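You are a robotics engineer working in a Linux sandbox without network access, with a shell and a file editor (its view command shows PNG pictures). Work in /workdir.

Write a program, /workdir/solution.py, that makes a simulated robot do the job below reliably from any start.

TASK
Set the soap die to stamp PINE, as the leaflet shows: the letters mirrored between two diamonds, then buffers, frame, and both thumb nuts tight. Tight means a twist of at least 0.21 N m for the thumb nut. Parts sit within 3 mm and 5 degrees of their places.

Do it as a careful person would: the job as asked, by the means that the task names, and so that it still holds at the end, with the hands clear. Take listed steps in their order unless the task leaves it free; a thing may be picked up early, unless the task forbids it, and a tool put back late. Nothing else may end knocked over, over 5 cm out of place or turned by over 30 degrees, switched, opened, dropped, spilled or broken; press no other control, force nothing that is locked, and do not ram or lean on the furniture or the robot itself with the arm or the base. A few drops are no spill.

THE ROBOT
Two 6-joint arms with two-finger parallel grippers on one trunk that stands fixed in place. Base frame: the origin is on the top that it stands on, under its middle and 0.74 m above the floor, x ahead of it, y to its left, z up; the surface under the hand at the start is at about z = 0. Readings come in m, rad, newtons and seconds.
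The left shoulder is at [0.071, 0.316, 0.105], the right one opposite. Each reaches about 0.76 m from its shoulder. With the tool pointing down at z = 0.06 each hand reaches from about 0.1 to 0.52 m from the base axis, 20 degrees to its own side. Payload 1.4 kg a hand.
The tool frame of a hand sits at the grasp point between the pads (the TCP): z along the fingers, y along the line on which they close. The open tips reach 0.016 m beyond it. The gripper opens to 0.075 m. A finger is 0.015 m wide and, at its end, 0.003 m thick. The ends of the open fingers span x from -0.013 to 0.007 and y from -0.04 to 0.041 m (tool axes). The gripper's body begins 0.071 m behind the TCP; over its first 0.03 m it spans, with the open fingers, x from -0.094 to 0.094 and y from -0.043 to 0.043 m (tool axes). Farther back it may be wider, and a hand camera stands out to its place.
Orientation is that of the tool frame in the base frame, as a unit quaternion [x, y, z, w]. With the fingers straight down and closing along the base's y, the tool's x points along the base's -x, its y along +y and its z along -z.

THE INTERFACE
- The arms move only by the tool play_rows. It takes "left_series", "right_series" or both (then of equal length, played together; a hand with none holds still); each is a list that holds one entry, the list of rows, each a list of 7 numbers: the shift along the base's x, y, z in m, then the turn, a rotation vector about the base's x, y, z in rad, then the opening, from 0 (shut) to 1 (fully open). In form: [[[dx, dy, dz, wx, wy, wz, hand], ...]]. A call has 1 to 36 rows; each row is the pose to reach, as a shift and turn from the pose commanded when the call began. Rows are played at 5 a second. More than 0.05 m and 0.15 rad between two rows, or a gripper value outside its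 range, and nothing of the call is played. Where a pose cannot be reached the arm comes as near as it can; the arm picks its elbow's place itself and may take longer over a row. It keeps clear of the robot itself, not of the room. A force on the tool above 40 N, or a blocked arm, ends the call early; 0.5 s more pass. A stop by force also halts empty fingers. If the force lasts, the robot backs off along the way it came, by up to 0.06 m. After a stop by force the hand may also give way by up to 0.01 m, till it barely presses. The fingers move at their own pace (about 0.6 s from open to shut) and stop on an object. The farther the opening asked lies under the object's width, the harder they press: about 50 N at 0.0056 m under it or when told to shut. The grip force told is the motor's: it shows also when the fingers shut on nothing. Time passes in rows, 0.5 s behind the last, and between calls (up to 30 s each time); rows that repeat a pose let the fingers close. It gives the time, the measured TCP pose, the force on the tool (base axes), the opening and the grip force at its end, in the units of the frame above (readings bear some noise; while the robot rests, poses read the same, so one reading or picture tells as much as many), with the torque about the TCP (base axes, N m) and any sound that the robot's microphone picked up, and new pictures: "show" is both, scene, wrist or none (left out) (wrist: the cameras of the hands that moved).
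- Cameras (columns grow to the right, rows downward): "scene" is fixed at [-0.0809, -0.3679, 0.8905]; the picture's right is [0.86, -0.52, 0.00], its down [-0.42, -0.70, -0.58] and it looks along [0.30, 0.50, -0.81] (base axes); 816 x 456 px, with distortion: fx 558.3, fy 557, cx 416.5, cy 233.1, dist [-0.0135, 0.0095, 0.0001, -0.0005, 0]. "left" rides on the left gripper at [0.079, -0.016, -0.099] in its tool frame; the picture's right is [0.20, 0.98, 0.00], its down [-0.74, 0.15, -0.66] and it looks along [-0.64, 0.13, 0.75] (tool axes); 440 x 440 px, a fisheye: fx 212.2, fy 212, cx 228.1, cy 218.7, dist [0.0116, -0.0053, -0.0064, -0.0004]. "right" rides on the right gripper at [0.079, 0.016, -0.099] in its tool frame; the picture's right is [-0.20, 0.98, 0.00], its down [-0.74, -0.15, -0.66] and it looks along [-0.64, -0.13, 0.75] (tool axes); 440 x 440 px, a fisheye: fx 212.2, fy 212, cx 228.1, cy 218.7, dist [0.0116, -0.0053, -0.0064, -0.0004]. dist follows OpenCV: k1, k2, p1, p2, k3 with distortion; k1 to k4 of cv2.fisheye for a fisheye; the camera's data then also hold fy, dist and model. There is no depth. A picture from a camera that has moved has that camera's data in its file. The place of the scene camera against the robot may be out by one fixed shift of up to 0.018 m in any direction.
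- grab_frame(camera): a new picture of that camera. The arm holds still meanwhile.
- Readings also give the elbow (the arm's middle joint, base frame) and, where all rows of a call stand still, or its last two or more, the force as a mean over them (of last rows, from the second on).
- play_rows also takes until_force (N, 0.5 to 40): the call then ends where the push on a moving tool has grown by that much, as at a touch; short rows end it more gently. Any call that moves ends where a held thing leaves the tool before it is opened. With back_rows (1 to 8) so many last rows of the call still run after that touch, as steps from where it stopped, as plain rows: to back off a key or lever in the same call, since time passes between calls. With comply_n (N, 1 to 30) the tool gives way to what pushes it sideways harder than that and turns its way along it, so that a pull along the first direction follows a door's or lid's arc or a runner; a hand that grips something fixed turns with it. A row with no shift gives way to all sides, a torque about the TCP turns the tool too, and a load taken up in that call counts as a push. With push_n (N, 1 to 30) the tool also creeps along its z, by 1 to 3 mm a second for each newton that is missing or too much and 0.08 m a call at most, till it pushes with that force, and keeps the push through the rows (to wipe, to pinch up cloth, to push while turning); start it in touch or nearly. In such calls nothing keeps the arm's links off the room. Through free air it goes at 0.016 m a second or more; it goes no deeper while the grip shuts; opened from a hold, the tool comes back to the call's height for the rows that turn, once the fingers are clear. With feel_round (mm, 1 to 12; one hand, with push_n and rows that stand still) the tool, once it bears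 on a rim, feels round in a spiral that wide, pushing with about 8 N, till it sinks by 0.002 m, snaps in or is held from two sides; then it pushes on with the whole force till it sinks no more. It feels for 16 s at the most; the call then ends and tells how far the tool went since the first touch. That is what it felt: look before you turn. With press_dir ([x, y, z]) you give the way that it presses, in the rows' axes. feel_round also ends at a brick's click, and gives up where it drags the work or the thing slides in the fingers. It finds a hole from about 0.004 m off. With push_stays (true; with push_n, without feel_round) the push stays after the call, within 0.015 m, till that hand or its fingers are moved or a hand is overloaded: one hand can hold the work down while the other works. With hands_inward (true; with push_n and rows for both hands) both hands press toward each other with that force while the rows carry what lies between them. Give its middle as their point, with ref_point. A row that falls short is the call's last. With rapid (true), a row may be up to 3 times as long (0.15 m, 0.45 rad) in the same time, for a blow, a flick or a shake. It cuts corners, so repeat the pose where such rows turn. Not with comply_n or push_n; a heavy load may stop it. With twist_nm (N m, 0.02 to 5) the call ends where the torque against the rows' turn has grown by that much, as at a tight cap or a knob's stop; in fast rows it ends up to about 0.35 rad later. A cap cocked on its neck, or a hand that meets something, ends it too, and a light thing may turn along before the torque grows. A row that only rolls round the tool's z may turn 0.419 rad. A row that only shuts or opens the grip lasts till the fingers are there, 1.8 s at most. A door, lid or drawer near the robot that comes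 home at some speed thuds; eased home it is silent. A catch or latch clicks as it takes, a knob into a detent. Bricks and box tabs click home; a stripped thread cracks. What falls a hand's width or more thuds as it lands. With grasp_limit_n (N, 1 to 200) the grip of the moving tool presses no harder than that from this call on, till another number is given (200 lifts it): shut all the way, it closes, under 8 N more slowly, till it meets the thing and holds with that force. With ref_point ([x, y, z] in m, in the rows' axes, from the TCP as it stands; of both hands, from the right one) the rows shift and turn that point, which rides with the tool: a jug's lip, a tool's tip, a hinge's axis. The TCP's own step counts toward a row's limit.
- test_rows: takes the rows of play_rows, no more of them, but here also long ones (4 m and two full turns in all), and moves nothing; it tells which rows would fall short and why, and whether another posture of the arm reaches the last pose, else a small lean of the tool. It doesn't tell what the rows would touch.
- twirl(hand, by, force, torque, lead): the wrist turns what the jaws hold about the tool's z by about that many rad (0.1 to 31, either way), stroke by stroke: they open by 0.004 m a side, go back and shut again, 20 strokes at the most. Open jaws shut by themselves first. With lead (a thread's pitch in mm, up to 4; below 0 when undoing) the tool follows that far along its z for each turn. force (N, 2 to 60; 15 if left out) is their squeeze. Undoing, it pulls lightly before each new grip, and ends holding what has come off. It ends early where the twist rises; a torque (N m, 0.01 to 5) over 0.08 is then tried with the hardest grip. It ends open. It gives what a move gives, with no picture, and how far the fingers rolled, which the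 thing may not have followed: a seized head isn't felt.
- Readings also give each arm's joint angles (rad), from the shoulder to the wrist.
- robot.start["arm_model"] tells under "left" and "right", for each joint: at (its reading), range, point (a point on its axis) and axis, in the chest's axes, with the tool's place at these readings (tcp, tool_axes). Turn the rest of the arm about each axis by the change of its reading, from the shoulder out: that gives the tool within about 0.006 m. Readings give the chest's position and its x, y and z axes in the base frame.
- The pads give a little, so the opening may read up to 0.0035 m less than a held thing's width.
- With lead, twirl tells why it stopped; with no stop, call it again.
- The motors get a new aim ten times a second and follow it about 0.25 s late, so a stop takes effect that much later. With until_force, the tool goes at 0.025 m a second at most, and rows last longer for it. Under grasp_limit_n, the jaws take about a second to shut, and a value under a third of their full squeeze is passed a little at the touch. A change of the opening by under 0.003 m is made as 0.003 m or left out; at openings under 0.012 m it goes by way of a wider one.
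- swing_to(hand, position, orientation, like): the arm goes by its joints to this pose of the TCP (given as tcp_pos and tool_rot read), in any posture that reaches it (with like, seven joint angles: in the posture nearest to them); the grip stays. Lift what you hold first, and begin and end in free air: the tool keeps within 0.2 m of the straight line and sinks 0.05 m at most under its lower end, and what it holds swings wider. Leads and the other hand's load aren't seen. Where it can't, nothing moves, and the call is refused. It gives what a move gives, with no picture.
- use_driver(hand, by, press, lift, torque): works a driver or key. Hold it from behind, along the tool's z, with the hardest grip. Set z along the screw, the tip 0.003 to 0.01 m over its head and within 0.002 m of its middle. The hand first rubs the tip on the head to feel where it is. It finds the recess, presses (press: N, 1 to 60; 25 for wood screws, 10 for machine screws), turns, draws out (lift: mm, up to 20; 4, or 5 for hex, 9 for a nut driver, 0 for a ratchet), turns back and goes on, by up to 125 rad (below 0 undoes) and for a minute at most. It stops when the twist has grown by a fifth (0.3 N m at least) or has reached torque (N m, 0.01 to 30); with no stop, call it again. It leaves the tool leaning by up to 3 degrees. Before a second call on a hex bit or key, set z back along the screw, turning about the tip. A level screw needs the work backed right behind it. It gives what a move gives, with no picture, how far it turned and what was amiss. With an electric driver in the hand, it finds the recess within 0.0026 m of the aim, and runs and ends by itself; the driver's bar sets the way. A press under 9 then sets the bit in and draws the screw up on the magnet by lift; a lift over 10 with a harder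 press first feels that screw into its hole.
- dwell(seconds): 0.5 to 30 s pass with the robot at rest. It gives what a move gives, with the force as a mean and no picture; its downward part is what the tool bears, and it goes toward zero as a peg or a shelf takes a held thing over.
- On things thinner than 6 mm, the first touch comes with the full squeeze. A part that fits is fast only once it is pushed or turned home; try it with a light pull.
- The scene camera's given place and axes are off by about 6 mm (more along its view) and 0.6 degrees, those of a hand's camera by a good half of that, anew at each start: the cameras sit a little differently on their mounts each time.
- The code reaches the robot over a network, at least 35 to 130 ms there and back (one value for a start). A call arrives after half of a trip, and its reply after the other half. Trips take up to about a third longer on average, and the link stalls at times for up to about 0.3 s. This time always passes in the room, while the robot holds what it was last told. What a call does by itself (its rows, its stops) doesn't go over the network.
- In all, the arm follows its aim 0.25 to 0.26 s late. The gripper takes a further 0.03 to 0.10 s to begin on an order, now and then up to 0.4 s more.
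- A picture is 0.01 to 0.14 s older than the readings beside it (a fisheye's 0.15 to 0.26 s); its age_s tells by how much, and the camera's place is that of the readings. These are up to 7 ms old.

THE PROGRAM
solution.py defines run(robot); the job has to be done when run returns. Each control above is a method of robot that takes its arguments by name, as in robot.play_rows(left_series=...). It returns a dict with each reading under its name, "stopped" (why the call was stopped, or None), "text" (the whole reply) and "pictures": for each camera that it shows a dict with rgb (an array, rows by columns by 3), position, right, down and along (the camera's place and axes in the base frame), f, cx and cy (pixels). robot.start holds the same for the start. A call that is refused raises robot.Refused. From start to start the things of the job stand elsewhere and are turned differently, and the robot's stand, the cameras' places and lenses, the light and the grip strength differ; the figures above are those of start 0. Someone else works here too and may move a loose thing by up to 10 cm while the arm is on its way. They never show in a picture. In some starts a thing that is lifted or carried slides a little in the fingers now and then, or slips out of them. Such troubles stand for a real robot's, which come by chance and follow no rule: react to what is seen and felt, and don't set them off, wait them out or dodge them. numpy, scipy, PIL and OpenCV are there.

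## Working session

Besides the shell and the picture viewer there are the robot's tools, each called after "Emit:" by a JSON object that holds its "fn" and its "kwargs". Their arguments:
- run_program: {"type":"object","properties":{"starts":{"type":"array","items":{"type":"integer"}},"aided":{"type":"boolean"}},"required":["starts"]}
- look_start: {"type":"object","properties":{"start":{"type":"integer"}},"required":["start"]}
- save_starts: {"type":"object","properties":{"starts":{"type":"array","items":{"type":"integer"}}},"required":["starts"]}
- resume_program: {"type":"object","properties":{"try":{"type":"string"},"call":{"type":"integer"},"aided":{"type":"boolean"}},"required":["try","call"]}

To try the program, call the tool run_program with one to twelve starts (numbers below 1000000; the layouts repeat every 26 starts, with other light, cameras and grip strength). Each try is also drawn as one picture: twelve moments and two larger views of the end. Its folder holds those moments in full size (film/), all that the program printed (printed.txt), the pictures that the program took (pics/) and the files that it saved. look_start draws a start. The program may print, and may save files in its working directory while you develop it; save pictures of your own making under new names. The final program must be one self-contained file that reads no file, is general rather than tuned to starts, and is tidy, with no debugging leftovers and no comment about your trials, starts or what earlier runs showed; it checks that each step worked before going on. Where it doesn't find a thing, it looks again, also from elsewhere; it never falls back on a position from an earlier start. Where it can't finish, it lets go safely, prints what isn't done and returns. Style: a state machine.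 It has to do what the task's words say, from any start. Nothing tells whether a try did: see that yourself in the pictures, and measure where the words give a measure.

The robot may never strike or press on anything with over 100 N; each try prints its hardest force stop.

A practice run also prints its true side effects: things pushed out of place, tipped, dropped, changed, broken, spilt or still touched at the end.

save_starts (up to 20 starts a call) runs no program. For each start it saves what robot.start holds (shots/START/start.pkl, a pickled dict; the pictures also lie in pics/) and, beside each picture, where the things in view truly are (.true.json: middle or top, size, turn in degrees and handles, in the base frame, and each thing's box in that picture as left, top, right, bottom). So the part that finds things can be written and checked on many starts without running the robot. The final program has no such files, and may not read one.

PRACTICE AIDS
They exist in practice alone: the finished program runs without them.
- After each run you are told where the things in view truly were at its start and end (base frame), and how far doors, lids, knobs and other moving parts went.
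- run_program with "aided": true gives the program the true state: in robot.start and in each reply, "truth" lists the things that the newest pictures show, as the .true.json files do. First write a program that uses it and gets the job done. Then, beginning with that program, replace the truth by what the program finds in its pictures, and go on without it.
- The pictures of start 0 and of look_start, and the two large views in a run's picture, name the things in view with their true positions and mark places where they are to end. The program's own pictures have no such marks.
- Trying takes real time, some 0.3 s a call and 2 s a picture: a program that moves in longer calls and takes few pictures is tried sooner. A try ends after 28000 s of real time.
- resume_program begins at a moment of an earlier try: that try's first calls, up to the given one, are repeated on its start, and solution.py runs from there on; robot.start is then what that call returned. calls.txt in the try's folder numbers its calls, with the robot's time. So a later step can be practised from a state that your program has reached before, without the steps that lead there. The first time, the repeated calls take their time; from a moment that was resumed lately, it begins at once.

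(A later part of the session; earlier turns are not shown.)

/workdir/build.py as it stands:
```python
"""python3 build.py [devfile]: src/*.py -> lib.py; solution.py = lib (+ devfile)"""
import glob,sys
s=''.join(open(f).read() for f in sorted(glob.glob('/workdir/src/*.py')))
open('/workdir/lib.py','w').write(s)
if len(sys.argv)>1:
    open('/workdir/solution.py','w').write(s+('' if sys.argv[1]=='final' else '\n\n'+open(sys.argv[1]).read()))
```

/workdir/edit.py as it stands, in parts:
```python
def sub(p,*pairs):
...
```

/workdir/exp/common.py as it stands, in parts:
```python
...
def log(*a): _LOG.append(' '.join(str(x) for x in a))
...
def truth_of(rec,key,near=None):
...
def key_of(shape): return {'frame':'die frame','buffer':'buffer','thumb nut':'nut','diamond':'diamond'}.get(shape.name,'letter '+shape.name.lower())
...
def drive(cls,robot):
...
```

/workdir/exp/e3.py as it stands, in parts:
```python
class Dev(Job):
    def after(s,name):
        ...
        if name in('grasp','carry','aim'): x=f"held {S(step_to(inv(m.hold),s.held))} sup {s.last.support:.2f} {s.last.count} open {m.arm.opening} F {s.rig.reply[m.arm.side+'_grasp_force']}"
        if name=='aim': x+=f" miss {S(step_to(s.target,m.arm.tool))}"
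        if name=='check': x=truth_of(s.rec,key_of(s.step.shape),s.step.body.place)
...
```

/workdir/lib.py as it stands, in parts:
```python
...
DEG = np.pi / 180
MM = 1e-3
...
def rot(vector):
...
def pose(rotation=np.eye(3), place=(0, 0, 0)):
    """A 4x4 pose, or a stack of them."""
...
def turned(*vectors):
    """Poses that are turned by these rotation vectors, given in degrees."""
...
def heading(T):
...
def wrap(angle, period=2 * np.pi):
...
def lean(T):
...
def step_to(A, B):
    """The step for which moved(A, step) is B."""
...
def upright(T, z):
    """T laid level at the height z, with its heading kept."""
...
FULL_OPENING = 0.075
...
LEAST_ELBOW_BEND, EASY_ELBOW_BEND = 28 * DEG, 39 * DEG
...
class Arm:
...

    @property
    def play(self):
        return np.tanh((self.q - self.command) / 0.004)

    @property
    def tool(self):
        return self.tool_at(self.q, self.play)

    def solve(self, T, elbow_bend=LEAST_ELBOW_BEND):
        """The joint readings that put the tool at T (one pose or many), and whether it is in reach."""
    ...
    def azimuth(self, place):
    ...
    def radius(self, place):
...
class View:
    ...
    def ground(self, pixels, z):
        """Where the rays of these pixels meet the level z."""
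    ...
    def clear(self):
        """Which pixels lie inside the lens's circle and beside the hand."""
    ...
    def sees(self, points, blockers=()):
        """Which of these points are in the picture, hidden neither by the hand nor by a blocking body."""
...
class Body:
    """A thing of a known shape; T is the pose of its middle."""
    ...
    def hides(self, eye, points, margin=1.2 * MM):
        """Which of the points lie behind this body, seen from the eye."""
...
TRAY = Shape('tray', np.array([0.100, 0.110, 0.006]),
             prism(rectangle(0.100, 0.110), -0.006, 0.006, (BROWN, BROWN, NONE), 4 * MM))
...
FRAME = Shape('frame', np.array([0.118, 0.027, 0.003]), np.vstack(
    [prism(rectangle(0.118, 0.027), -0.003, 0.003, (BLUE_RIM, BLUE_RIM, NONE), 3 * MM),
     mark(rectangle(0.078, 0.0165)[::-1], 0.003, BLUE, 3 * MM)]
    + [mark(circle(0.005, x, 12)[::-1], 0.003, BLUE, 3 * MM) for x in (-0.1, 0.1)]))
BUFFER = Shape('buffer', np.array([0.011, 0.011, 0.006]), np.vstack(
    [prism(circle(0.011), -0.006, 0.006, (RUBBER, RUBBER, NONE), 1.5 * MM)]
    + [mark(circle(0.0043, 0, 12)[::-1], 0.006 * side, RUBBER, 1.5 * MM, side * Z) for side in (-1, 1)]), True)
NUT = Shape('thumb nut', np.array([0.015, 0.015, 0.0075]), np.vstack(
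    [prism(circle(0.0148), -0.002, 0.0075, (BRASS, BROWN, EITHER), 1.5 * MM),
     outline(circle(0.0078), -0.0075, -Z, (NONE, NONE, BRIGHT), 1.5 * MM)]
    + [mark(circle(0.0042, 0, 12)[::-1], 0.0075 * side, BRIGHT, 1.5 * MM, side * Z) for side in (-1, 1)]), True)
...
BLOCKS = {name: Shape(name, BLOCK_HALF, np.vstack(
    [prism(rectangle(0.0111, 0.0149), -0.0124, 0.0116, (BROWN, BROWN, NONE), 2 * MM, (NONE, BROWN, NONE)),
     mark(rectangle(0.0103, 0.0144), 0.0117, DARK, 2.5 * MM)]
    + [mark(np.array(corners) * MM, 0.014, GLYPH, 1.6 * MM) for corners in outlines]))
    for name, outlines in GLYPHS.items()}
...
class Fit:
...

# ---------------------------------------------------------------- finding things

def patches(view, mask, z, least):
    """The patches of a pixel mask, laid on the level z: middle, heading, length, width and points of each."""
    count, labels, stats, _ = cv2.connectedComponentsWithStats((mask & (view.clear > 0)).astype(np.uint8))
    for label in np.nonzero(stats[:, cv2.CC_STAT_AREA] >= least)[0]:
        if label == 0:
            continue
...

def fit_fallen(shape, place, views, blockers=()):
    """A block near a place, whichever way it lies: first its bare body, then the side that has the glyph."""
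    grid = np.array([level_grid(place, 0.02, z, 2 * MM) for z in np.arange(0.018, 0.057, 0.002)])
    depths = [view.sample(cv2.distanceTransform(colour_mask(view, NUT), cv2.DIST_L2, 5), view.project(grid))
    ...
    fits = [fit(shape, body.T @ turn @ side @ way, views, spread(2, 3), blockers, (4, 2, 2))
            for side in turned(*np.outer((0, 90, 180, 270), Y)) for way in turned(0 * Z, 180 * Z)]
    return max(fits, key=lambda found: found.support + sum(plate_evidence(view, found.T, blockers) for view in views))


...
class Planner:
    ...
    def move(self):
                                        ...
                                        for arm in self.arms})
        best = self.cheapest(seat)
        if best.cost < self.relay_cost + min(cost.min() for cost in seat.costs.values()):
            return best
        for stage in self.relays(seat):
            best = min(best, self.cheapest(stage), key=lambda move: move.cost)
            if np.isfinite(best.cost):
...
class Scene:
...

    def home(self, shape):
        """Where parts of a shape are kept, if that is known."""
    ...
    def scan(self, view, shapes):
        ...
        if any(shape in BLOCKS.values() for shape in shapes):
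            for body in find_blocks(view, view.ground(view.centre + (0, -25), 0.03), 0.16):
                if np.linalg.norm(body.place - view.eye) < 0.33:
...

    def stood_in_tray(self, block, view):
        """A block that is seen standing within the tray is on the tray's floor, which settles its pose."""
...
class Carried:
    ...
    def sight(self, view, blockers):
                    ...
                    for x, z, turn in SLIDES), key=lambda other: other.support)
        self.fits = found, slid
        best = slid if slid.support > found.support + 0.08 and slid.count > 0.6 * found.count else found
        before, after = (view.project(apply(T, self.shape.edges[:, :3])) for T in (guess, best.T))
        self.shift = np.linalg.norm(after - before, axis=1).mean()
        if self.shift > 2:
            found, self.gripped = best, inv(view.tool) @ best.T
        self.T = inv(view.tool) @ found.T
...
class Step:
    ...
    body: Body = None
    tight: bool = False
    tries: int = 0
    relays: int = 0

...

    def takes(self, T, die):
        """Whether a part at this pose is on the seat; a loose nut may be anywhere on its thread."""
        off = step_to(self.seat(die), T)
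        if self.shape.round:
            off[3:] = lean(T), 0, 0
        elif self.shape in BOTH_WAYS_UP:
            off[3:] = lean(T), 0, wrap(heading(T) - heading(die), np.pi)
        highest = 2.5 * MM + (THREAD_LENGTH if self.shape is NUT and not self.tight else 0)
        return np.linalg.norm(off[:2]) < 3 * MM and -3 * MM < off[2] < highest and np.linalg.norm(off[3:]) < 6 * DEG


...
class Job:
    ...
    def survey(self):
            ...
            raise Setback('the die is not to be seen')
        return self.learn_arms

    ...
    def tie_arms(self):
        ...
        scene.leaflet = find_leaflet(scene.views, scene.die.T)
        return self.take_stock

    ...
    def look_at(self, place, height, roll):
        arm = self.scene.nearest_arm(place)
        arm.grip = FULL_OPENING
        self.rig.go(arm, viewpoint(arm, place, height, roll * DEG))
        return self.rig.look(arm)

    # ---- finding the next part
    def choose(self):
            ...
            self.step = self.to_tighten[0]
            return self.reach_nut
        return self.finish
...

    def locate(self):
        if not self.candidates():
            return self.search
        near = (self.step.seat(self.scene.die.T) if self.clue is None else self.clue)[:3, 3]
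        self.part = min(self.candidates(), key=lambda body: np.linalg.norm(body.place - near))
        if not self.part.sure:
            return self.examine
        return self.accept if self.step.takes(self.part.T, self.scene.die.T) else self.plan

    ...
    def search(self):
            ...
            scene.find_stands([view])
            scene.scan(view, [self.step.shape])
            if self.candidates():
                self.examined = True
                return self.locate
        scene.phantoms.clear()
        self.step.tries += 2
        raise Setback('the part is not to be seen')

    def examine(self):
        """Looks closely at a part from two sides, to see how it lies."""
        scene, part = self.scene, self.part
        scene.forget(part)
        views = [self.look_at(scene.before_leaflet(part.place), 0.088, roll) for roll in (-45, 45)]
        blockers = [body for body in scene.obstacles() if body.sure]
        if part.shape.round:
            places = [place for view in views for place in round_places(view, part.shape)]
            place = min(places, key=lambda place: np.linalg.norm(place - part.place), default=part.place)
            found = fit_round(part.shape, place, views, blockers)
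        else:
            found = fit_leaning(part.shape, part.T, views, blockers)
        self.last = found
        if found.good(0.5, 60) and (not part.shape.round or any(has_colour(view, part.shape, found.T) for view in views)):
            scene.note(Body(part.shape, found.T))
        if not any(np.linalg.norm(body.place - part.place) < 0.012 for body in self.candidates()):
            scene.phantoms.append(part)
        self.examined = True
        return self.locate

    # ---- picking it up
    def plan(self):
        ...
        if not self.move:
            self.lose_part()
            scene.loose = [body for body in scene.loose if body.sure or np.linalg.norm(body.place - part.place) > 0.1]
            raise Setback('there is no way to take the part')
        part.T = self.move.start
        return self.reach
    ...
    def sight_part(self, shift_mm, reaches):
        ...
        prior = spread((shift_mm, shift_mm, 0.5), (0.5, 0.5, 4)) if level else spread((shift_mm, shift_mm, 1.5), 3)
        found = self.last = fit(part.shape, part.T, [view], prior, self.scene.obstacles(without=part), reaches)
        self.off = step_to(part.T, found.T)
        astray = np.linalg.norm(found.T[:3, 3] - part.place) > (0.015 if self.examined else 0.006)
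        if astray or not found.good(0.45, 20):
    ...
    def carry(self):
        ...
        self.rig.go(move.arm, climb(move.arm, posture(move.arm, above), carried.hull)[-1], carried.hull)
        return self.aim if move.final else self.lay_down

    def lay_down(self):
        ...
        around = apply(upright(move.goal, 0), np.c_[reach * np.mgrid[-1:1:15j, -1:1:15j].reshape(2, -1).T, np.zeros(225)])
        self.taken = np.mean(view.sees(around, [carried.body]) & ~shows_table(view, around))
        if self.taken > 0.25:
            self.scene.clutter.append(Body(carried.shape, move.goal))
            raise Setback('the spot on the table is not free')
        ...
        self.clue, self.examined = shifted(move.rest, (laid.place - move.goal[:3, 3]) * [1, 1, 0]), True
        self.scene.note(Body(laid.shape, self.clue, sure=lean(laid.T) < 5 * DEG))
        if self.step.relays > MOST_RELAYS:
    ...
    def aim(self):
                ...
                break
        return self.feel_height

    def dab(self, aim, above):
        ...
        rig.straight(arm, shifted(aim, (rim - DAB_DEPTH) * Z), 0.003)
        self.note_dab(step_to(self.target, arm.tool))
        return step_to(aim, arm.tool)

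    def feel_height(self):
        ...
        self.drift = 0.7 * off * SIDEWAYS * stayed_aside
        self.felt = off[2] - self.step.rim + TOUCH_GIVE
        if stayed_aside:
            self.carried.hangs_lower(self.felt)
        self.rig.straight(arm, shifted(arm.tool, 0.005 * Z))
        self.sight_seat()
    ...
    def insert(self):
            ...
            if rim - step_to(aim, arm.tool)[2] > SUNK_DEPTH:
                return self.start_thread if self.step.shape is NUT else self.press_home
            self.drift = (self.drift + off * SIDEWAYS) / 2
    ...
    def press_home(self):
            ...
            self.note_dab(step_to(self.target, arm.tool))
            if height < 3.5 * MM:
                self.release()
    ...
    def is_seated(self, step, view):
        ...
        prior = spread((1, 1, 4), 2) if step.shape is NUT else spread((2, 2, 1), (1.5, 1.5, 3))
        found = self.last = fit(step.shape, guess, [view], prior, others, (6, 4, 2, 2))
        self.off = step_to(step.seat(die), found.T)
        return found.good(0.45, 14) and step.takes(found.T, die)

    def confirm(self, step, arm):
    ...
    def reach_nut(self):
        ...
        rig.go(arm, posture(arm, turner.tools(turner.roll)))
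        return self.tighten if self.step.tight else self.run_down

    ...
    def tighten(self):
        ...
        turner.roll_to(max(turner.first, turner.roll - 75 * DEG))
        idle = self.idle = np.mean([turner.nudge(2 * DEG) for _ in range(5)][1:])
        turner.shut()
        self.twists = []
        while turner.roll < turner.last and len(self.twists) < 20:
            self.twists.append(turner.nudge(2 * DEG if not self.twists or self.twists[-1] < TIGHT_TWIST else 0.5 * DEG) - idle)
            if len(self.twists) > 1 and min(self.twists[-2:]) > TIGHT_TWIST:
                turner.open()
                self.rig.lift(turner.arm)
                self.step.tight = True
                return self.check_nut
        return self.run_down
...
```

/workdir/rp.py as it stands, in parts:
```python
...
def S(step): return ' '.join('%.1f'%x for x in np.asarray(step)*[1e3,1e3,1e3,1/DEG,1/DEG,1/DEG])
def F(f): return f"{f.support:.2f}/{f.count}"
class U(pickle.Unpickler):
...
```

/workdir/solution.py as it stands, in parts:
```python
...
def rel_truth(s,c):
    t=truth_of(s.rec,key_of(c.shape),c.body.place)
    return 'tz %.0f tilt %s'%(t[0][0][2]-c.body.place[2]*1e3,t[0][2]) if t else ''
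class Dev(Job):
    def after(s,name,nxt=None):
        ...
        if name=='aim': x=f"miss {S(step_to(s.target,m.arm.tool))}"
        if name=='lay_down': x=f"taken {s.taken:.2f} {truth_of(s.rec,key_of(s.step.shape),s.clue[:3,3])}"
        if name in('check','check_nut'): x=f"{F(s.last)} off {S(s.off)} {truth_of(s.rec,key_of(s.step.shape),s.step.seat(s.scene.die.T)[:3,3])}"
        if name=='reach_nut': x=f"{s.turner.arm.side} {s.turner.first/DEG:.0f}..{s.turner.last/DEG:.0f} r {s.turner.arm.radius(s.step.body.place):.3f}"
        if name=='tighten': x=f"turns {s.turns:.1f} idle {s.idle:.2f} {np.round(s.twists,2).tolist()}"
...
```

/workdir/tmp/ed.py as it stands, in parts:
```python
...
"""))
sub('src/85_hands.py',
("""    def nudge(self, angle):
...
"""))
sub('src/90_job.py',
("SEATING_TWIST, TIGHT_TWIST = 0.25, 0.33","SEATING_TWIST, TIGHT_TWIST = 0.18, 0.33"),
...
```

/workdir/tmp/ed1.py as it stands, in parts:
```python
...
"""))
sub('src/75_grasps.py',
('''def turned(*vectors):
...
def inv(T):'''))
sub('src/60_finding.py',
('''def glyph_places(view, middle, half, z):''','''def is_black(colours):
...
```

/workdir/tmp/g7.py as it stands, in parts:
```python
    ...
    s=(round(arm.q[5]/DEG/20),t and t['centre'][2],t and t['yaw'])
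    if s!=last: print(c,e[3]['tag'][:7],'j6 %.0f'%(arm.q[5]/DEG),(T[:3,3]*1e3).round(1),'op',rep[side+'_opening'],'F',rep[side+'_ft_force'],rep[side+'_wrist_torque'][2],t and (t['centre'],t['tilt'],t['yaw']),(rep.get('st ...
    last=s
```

```bash
cd /workdir && cat > tmp/ed2.py <<'EOF'
from edit import sub
sub('src/30_view.py',
('''    @property
    def colour(self):''','''    @property
    def ahead(self):
        """The place, a block's height over the table, on which the picture's open part is centred."""
        return self.ground(self.centre + (0, -25), 0.03)

    @property
    def colour(self):'''))
sub('src/80_scene.py',
("find_blocks(view, view.ground(view.centre + (0, -25), 0.03), 0.16)","find_blocks(view, view.ahead, 0.16)"),
('''    def stood_in_tray(self, block, view):''','''    def scan_fallen(self, view, shape):
        """Notes bare brass that no known part accounts for, as a block of this shape that has fallen over."""
        brass = [body for body in self.loose + self.seated if body.shape not in (BUFFER, FRAME)]
        for place in bare_places(view, view.ahead, 0.16):
            ray = place - view.eye
            if np.linalg.norm(ray) < 0.3 and not any(body.hides(view.eye, place + 0.3 * ray, 4 * MM) for body in brass):
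                self.note(Body(shape, pose(rot(90 * DEG * Y), place - 0.012 * Z), sure=False))

    def stood_in_tray(self, block, view):'''))
sub('src/75_grasps.py',
('''        best = self.cheapest(seat)
        if best.cost <''','''        best = self.cheapest(seat)
        if self.shape in BLOCKS.values() and lean(self.body.T) > FALLEN:
            # Its glyph can only be read once it stands upright.
            best.cost = np.inf
        if best.cost <'''))
sub('src/60_finding.py',
('''

# ---------------------------------------------------------------- finding things
''','''

# ---------------------------------------------------------------- finding things

FALLEN = 45 * DEG

'''),
('''def fit_fallen(shape, place, views, blockers=()):
    """A block near a place, whichever way it lies: first its bare body, then the side that has the glyph."""
    grid = np.array([level_grid(place, 0.02, z, 2 * MM)''','''def fit_fallen(shape, T, views, blockers=()):
    """A block near a pose, whichever way it lies: first its bare body, then the side that has the glyph."""
    grid = np.array([level_grid(T[:3, 3], 0.02, z, 2 * MM)'''),
('''for way in turned(0 * Z, 180 * Z)]
    return max(fits''','''for way in turned(0 * Z, 180 * Z)]
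    fits.append(fit_leaning(shape, T, views, blockers))
    return max(fits'''))
sub('src/90_job.py',
('''    tight: bool = False
''','''    tight: bool = False
    wants_all_parts: bool = True
'''),
('''        arm = self.scene.nearest_arm(place)
        arm.grip = FULL_OPENING
        self.rig.go(arm, viewpoint(arm, place, height, roll * DEG))
        return self.rig.look(arm)
''','''        """A picture of a place, with the hand rolled less than asked where the robot itself is in the way."""
        rig, arm = self.rig, self.scene.nearest_arm(place)
        arm.grip = FULL_OPENING
        rig.make_room(arm)
        postures = (viewpoint(arm, place, height, share * roll * DEG) for share in (1, 0.5, 0))
        rig.go(arm, next((q for q in postures if rig.allows(arm, route(arm, q))), park_posture(arm)))
        return rig.look(arm)
'''),
('''    def locate(self):
        if not self.candidates():
            return self.search
''','''    def short_of_parts(self):
        """A part that has gone astray is looked for at once, even if its twin would do, lest it lie in the way."""
        needed = sum(step.shape is self.step.shape and not step.body for step in self.steps)
        return len(self.candidates()) < (needed if self.step.wants_all_parts else 1)

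    def locate(self):
        if self.short_of_parts():
            return self.search
'''),
('''        if not self.part.sure:
            return self.examine
''','''        if not self.part.sure:
            return self.examine_block if self.part.shape in BLOCKS.values() else self.examine
'''),
('''            scene.scan(view, [self.step.shape])
            if self.candidates():
                self.examined = True
                return self.locate
        scene.phantoms.clear()
        self.step.tries += 2
''','''            scene.scan(view, [self.step.shape])
            if self.short_of_parts() and self.step.shape in BLOCKS.values():
                scene.scan_fallen(view, self.step.shape)
            if not self.short_of_parts():
                self.examined = True
                return self.locate
        scene.phantoms.clear()
        self.step.tries += 2
        self.step.wants_all_parts = False
'''),
('''    def examine(self):
        """Looks closely at a part from two sides, to see how it lies."""
        scene, part = self.scene, self.part
        scene.forget(part)
        views = [self.look_at(scene.before_leaflet(part.place), 0.088, roll) for roll in (-45, 45)]
        blockers = [body for body in scene.obstacles() if body.sure]
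        if part.shape.round:
            places = [place for view in views for place in round_places(view, part.shape)]
            place = min(places, key=lambda place: np.linalg.norm(place - part.place), default=part.place)
            found = fit_round(part.shape, place, views, blockers)
        else:
            found = fit_leaning(part.shape, part.T, views, blockers)
        self.last = found
        if found.good(0.5, 60) and (not part.shape.round or any(has_colour(view, part.shape, found.T) for view in views)):
            scene.note(Body(part.shape, found.T))
        if not any(np.linalg.norm(body.place - part.place) < 0.012 for body in self.candidates()):
            scene.phantoms.append(part)
        self.examined = True
        return self.locate
''','''    def look_closely(self, sides, out=0.0):
        """Pictures of the part from these sides, in degrees from that of the arm's foot, and this much farther out."""
        place = self.part.place
        inward = self.scene.nearest_arm(place).azimuth(place) + np.pi
        spots = [place + out * rot(Z * (inward + side * DEG)) @ X for side in sides]
        return [self.look_at(self.scene.before_leaflet(spot), 0.088, np.clip(side, -100, 100))
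                for spot, side in zip(spots, sides)]

    def examine(self):
        """Looks closely at a round part or the frame, to see how it lies."""
        part, shape = self.part, self.part.shape
        self.scene.forget(part)
        views, blockers = self.look_closely((-45, 45)), self.scene.blockers()
        if shape is FRAME:
            return self.judge(shape, fit_leaning(shape, part.T, views, blockers))
        places = [place for view in views for place in round_places(view, shape)]
        place = min(places, key=lambda place: np.linalg.norm(place - part.place), default=part.place)
        found = fit_round(shape, place, views, blockers)
        return self.judge(shape, found, any(has_colour(view, shape, found.T) for view in views))

    def examine_block(self):
        """Looks closely at a block and reads its glyph; if none shows on top, looks at it from all round."""
        part = self.part
        self.scene.forget(part)
        views, blockers = self.look_closely((-45, 45)), self.scene.blockers()
        for block in (block for view in views for block in find_blocks(view, part.place, 0.03)):
            if np.linalg.norm(block.place - part.place) < 0.02:
                return self.judge(block.shape, fit_leaning(block.shape, block.T, views, blockers))
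        views += self.look_closely((50, 150, -50, -150), 0.065)
        return self.judge(part.shape, fit_fallen(part.shape, part.T, views, blockers))

    def judge(self, shape, found, plausible=True):
        """Keeps what was found at the examined part's place, and remembers it if that is not the part."""
        if plausible and found.good(0.48, 60):
            self.scene.note(Body(shape, found.T))
        if not any(np.linalg.norm(body.place - self.part.place) < 0.012 for body in self.candidates()):
            self.scene.phantoms.append(self.part)
        self.examined = True
        return self.locate
'''),
('''            self.lose_part()
            scene.loose = [body for body in scene.loose if body.sure or np.linalg.norm(body.place - part.place) > 0.1]
''','''            self.lose_part()
            self.step.wants_all_parts = False
            scene.loose = [body for body in scene.loose if body.sure or np.linalg.norm(body.place - part.place) > 0.1]
'''),
('''        self.scene.note(Body(laid.shape, self.clue, sure=lean(laid.T) < 5 * DEG))''',
'''        self.scene.note(Body(laid.shape, self.clue, sure=max(lean(move.start), lean(laid.T)) < 5 * DEG))'''),
('''        found = self.last = fit(step.shape, guess, [view], prior, others, (6, 4, 2, 2))
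        self.off = step_to(step.seat(die), found.T)
        return found.good(0.45, 14) and step.takes(found.T, die)
''','''        found = fit(step.shape, guess, [view], prior, others, (6, 4, 2, 2))
        if step.shape in BLOCKS.values():
            _, glyph, T = read_glyph(view, found.T[:3, 3], found.T[2, 3] + 0.013)
            if glyph is not step.shape or abs(step.turn(T, die)) > 25 * DEG:
                return False
        return found.good(0.45, 14) and step.takes(found.T, die)
'''),
('''    def takes(self, T, die):
        """Whether a part at this pose is on the seat; a loose nut may be anywhere on its thread."""
        off = step_to(self.seat(die), T)
        if self.shape.round:
            off[3:] = lean(T), 0, 0
        elif self.shape in BOTH_WAYS_UP:
            off[3:] = lean(T), 0, wrap(heading(T) - heading(die), np.pi)
        highest = 2.5 * MM + (THREAD_LENGTH if self.shape is NUT and not self.tight else 0)
        return np.linalg.norm(off[:2]) < 3 * MM and -3 * MM < off[2] < highest and np.linalg.norm(off[3:]) < 6 * DEG
''','''    def turn(self, T, die):
        """How far a part at this pose is turned from the way that it is to face."""
        period = np.pi if self.shape in BOTH_WAYS_UP else 2 * np.pi
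        return 0 if self.shape.round else wrap(heading(T) - heading(die), period)

    def takes(self, T, die):
        """Whether a part at this pose is on the seat; a loose nut may be anywhere on its thread."""
        x, y, z = T[:3, 3] - self.seat(die)[:3, 3]
        highest = 2.5 * MM + (THREAD_LENGTH if self.shape is NUT and not self.tight else 0)
        return np.hypot(x, y) < 3 * MM and -3 * MM < z < highest and np.hypot(lean(T), self.turn(T, die)) < 6 * DEG
'''),
# dev leftovers
('''        found = self.last = fit(part.shape, part.T, [view], prior, self.scene.obstacles(without=part), reaches)
        self.off = step_to(part.T, found.T)
''','''        found = fit(part.shape, part.T, [view], prior, self.scene.obstacles(without=part), reaches)
'''),
('''        self.taken = np.mean(view.sees(around, [carried.body]) & ~shows_table(view, around))
        if self.taken > 0.25:
''','''        if np.mean(view.sees(around, [carried.body]) & ~shows_table(view, around)) > 0.25:
'''),
('''        self.note_dab(step_to(self.target, arm.tool))
        return step_to(aim, arm.tool)
''','''        return step_to(aim, arm.tool)
'''),
('''        self.felt = off[2] - self.step.rim + TOUCH_GIVE
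        if stayed_aside:
            self.carried.hangs_lower(self.felt)
''','''        if stayed_aside:
            self.carried.hangs_lower(off[2] - self.step.rim + TOUCH_GIVE)
'''),
('''0.003)
                self.note_dab(step_to(self.target, arm.tool))
''','''0.003)
'''),
('''            self.note_dab(step_to(self.target, arm.tool))
            if height''','''            if height'''),
('''        idle = self.idle = np.mean([turner.nudge(2 * DEG) for _ in range(5)][1:])
        turner.shut()
        self.twists = []
        while turner.roll < turner.last and len(self.twists) < 20:
            self.twists.append(turner.nudge(2 * DEG if not self.twists or self.twists[-1] < TIGHT_TWIST else 0.5 * DEG) - idle)
            if len(self.twists) > 1 and min(self.twists[-2:]) > TIGHT_TWIST:
''','''        idle = np.mean([turner.nudge(2 * DEG) for _ in range(5)][1:])
        turner.shut()
        twists = [0]
        while turner.roll < turner.last and len(twists) <= 20:
            twists.append(turner.nudge((2 if twists[-1] < TIGHT_TWIST else 0.5) * DEG) - idle)
            if min(twists[-2:]) > TIGHT_TWIST:
'''))
sub('src/80_scene.py',
('''    def home(self, shape):''','''    def blockers(self):
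        return [body for body in self.obstacles() if body.sure]

    def home(self, shape):'''))
sub('src/85_hands.py',
('''        self.fits = found, slid
''',''),
('''        self.shift = np.linalg.norm(after - before, axis=1).mean()
        if self.shift > 2:
''','''        if np.linalg.norm(after - before, axis=1).mean() > 2:
'''))
EOF
./py tmp/ed2.py && python3 build.py && grep -n "self.last\b\|self.off\|note_dab" src/90_job.py; python3 -m pyflakes lib.py 2>&1 | head
```

```text
python3.13: No module named pyflakes
```

```bash
cd /workdir && cat > exp/dev.py <<'EOF'
def F(f): return f"{f.support:.2f}/{f.count}"
def V(v): return str((np.asarray(v)*1e3).round().astype(int).tolist()).replace(' ','')
def S(step): return ' '.join('%.1f'%x for x in np.asarray(step)*[1e3,1e3,1e3,1/DEG,1/DEG,1/DEG])
def print(*a): log('  !!',*a); builtins.print(*a)
_FITS=[]; _TW=[]; _fit=fit; _nudge=Turner.nudge; _hang=Carried.hangs_lower
def fit(shape,guess,*a,**k):
    f=_fit(shape,guess,*a,**k); _FITS.append((f,step_to(guess,f.T))); del _FITS[:-20]; return f
def nudge(s,angle,press=0.0):
    t=_nudge(s,angle,press); _TW.append(round(t,2)); return t
def hang(s,d): log('   felt %.1f'%(d*1e3)); _hang(s,d)
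Turner.nudge=nudge; Carried.hangs_lower=hang
def LF(): return F(_FITS[-1][0])+' off '+S(_FITS[-1][1]) if _FITS else ''
def rel_truth(s,c):
    t=truth_of(s.rec,key_of(c.shape),c.body.place)
    return 'tz %.0f tilt %s'%(t[0][0][2]-c.body.place[2]*1e3,t[0][2]) if t else ''
class Dev(Job):
    def after(s,name,nxt=None):
        m=s.move; x=''
        if nxt in('recover','report') and name not in('finish',): name+=' FAILED'; x=LF()
        if name in('choose','locate','carry','insert','press_home','accept','survey','learn_arms','feel_height'): return
        if name=='run_down':
            x=f'max {max(_TW):.2f} {_TW[-4:]}'; _TW.clear()
            if nxt=='run_down': return
        if name.startswith('examine') and 'FAILED' not in name: return
        if name=='search': x=[V(b.place) for b in s.candidates()]
        if name=='plan': x=f"{m.arm.side} {'final' if m.final else 'RELAY'} cost {m.cost:.1f} lean {np.arctan2(-m.hold[0,2],-m.hold[2,2])/DEG:.0f} x {m.hold[0,3]*1e3:.0f} {V(m.start[:3,3])}->{V(m.goal[:3,3])} tilt {lean(m.start)/DEG:.0f}->{lean(m.goal)/DEG:.0f} j6 {m.arm.solve(m.start@m.hold)[0][5]/DEG:.0f} {m.arm.solve(m.goal@m.hold)[0][5]/DEG:.0f}"
        if name=='reach': x=f"{S(step_to(s.part.T@m.hold,m.arm.tool))} {F(_FITS[-1][0])} moved {S(step_to(m.start,s.part.T))}"
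        if name=='grasp': x=f"held {S(step_to(inv(m.hold),s.carried.T))} {F(_FITS[-1][0])} open {m.arm.opening} F {s.rig.reply[m.arm.side+'_grasp_force']}"
        if name=='aim': x=f"miss {S(step_to(s.target,m.arm.tool))}"
        if name=='lay_down': x=f"{truth_of(s.rec,key_of(s.step.shape),s.clue[:3,3])}"
        if name in('check','check_nut'): x=f"{LF()} {truth_of(s.rec,key_of(s.step.shape),s.step.seat(s.scene.die.T)[:3,3])}"
        if name=='reach_nut': x=f"{s.turner.arm.side} {s.turner.first/DEG:.0f}..{s.turner.last/DEG:.0f} r {s.turner.arm.radius(s.step.body.place):.3f}"
        if name=='tighten': x=f"turns {s.turns:.1f} {_TW}".replace('0.','.'); _TW.clear()
        if name=='take_stock': x=' '.join(b.shape.name[:3]+V(b.place) for b in [s.scene.die]+s.scene.loose)
        log(s.rec.n,'%.0fs'%s.rig.reply['time_s'],s.step.name[:9],name,x)
    def judge(s,shape,f,ok=True):
        log(s.rec.n,'%.0fs'%s.rig.reply['time_s'],s.step.name[:9],'examine',shape.name,f"{V(f.T[:3,3])} lean {lean(f.T)/DEG:.0f} {F(f)} {ok} {truth_of(s.rec,key_of(s.step.shape),f.T[:3,3])}")
        return Job.judge(s,shape,f,ok)
    def dab(s,aim,above):
        o=Job.dab(s,aim,above); log('   dab',S(step_to(s.target,s.move.arm.tool)),'rim',round(s.step.rim*1e3),'Fz',s.rig.reply[s.move.arm.side+'_ft_force'][2]); return o
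    def sight_carried(s):
        c=s.carried; g=c.gripped; v=Job.sight_carried(s); ref=inv(s.move.hold); a=_FITS[-7][0]; b=max((f for f,_ in _FITS[-6:]),key=lambda f:f.support)
        log('     held',s.rec.n,S(step_to(ref,c.T)),F(a),'| slid',S(step_to(ref,inv(v.tool)@b.T)),F(b),'ADOPTED' if c.gripped is not g else '',rel_truth(s,c))
        return v
class Exp(Dev): pass
def run(robot): drive(Exp,robot)
EOF
cat > exp/e22.py <<'EOF'
class Exp(Dev):
    """lets each of a few parts fall once during its carry, then goes on with the job"""
    def take_stock(s):
        nxt=Dev.take_stock(s); s.rng=np.random.default_rng(int(abs(s.scene.marks[TRAY].place[0])*1e6)); s.dropped=set()
        s.todrop=set(s.rng.choice(6,2,replace=False).tolist())|{int(s.rng.choice([6,7])),int(s.rng.choice([9,10]))}
        return nxt
    def carry(s):
        k=s.steps.index(s.step)
        if k in s.todrop and k not in s.dropped:
            s.dropped.add(k); arm=s.carried.arm; rng=s.rng; at=s.carried.body.place
            free=s.scene.free_places(BUFFER)[:,:3,3]; free=free[(np.abs(arm.radius(free)-.28)<.08)&(np.abs(arm.azimuth(free))<1.2)&(np.abs(free[:,1])<.45)]
            spot=free[rng.integers(len(free))] if len(free) and rng.random()<.6 else at
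            for _ in range(30):
                q,ok=arm.solve(polar_pose(arm,arm.azimuth(spot),arm.radius(spot),.075,rng.uniform(20,50)*DEG,rng.uniform(-80,80)*DEG),EASY_ELBOW_BEND)
                if ok and s.rig.allows(arm,route(arm,q,s.carried.hull)): s.rig.go(arm,q,s.carried.hull); break
            s.rig.set_grip(arm,.06); s.rig.robot.dwell(seconds=1); log('DROP',s.step.name,V(s.carried.body.place))
        return Dev.carry(s)
EOF
./mk.sh exp/dev.py exp/e22.py
```

```text
(no output)
```

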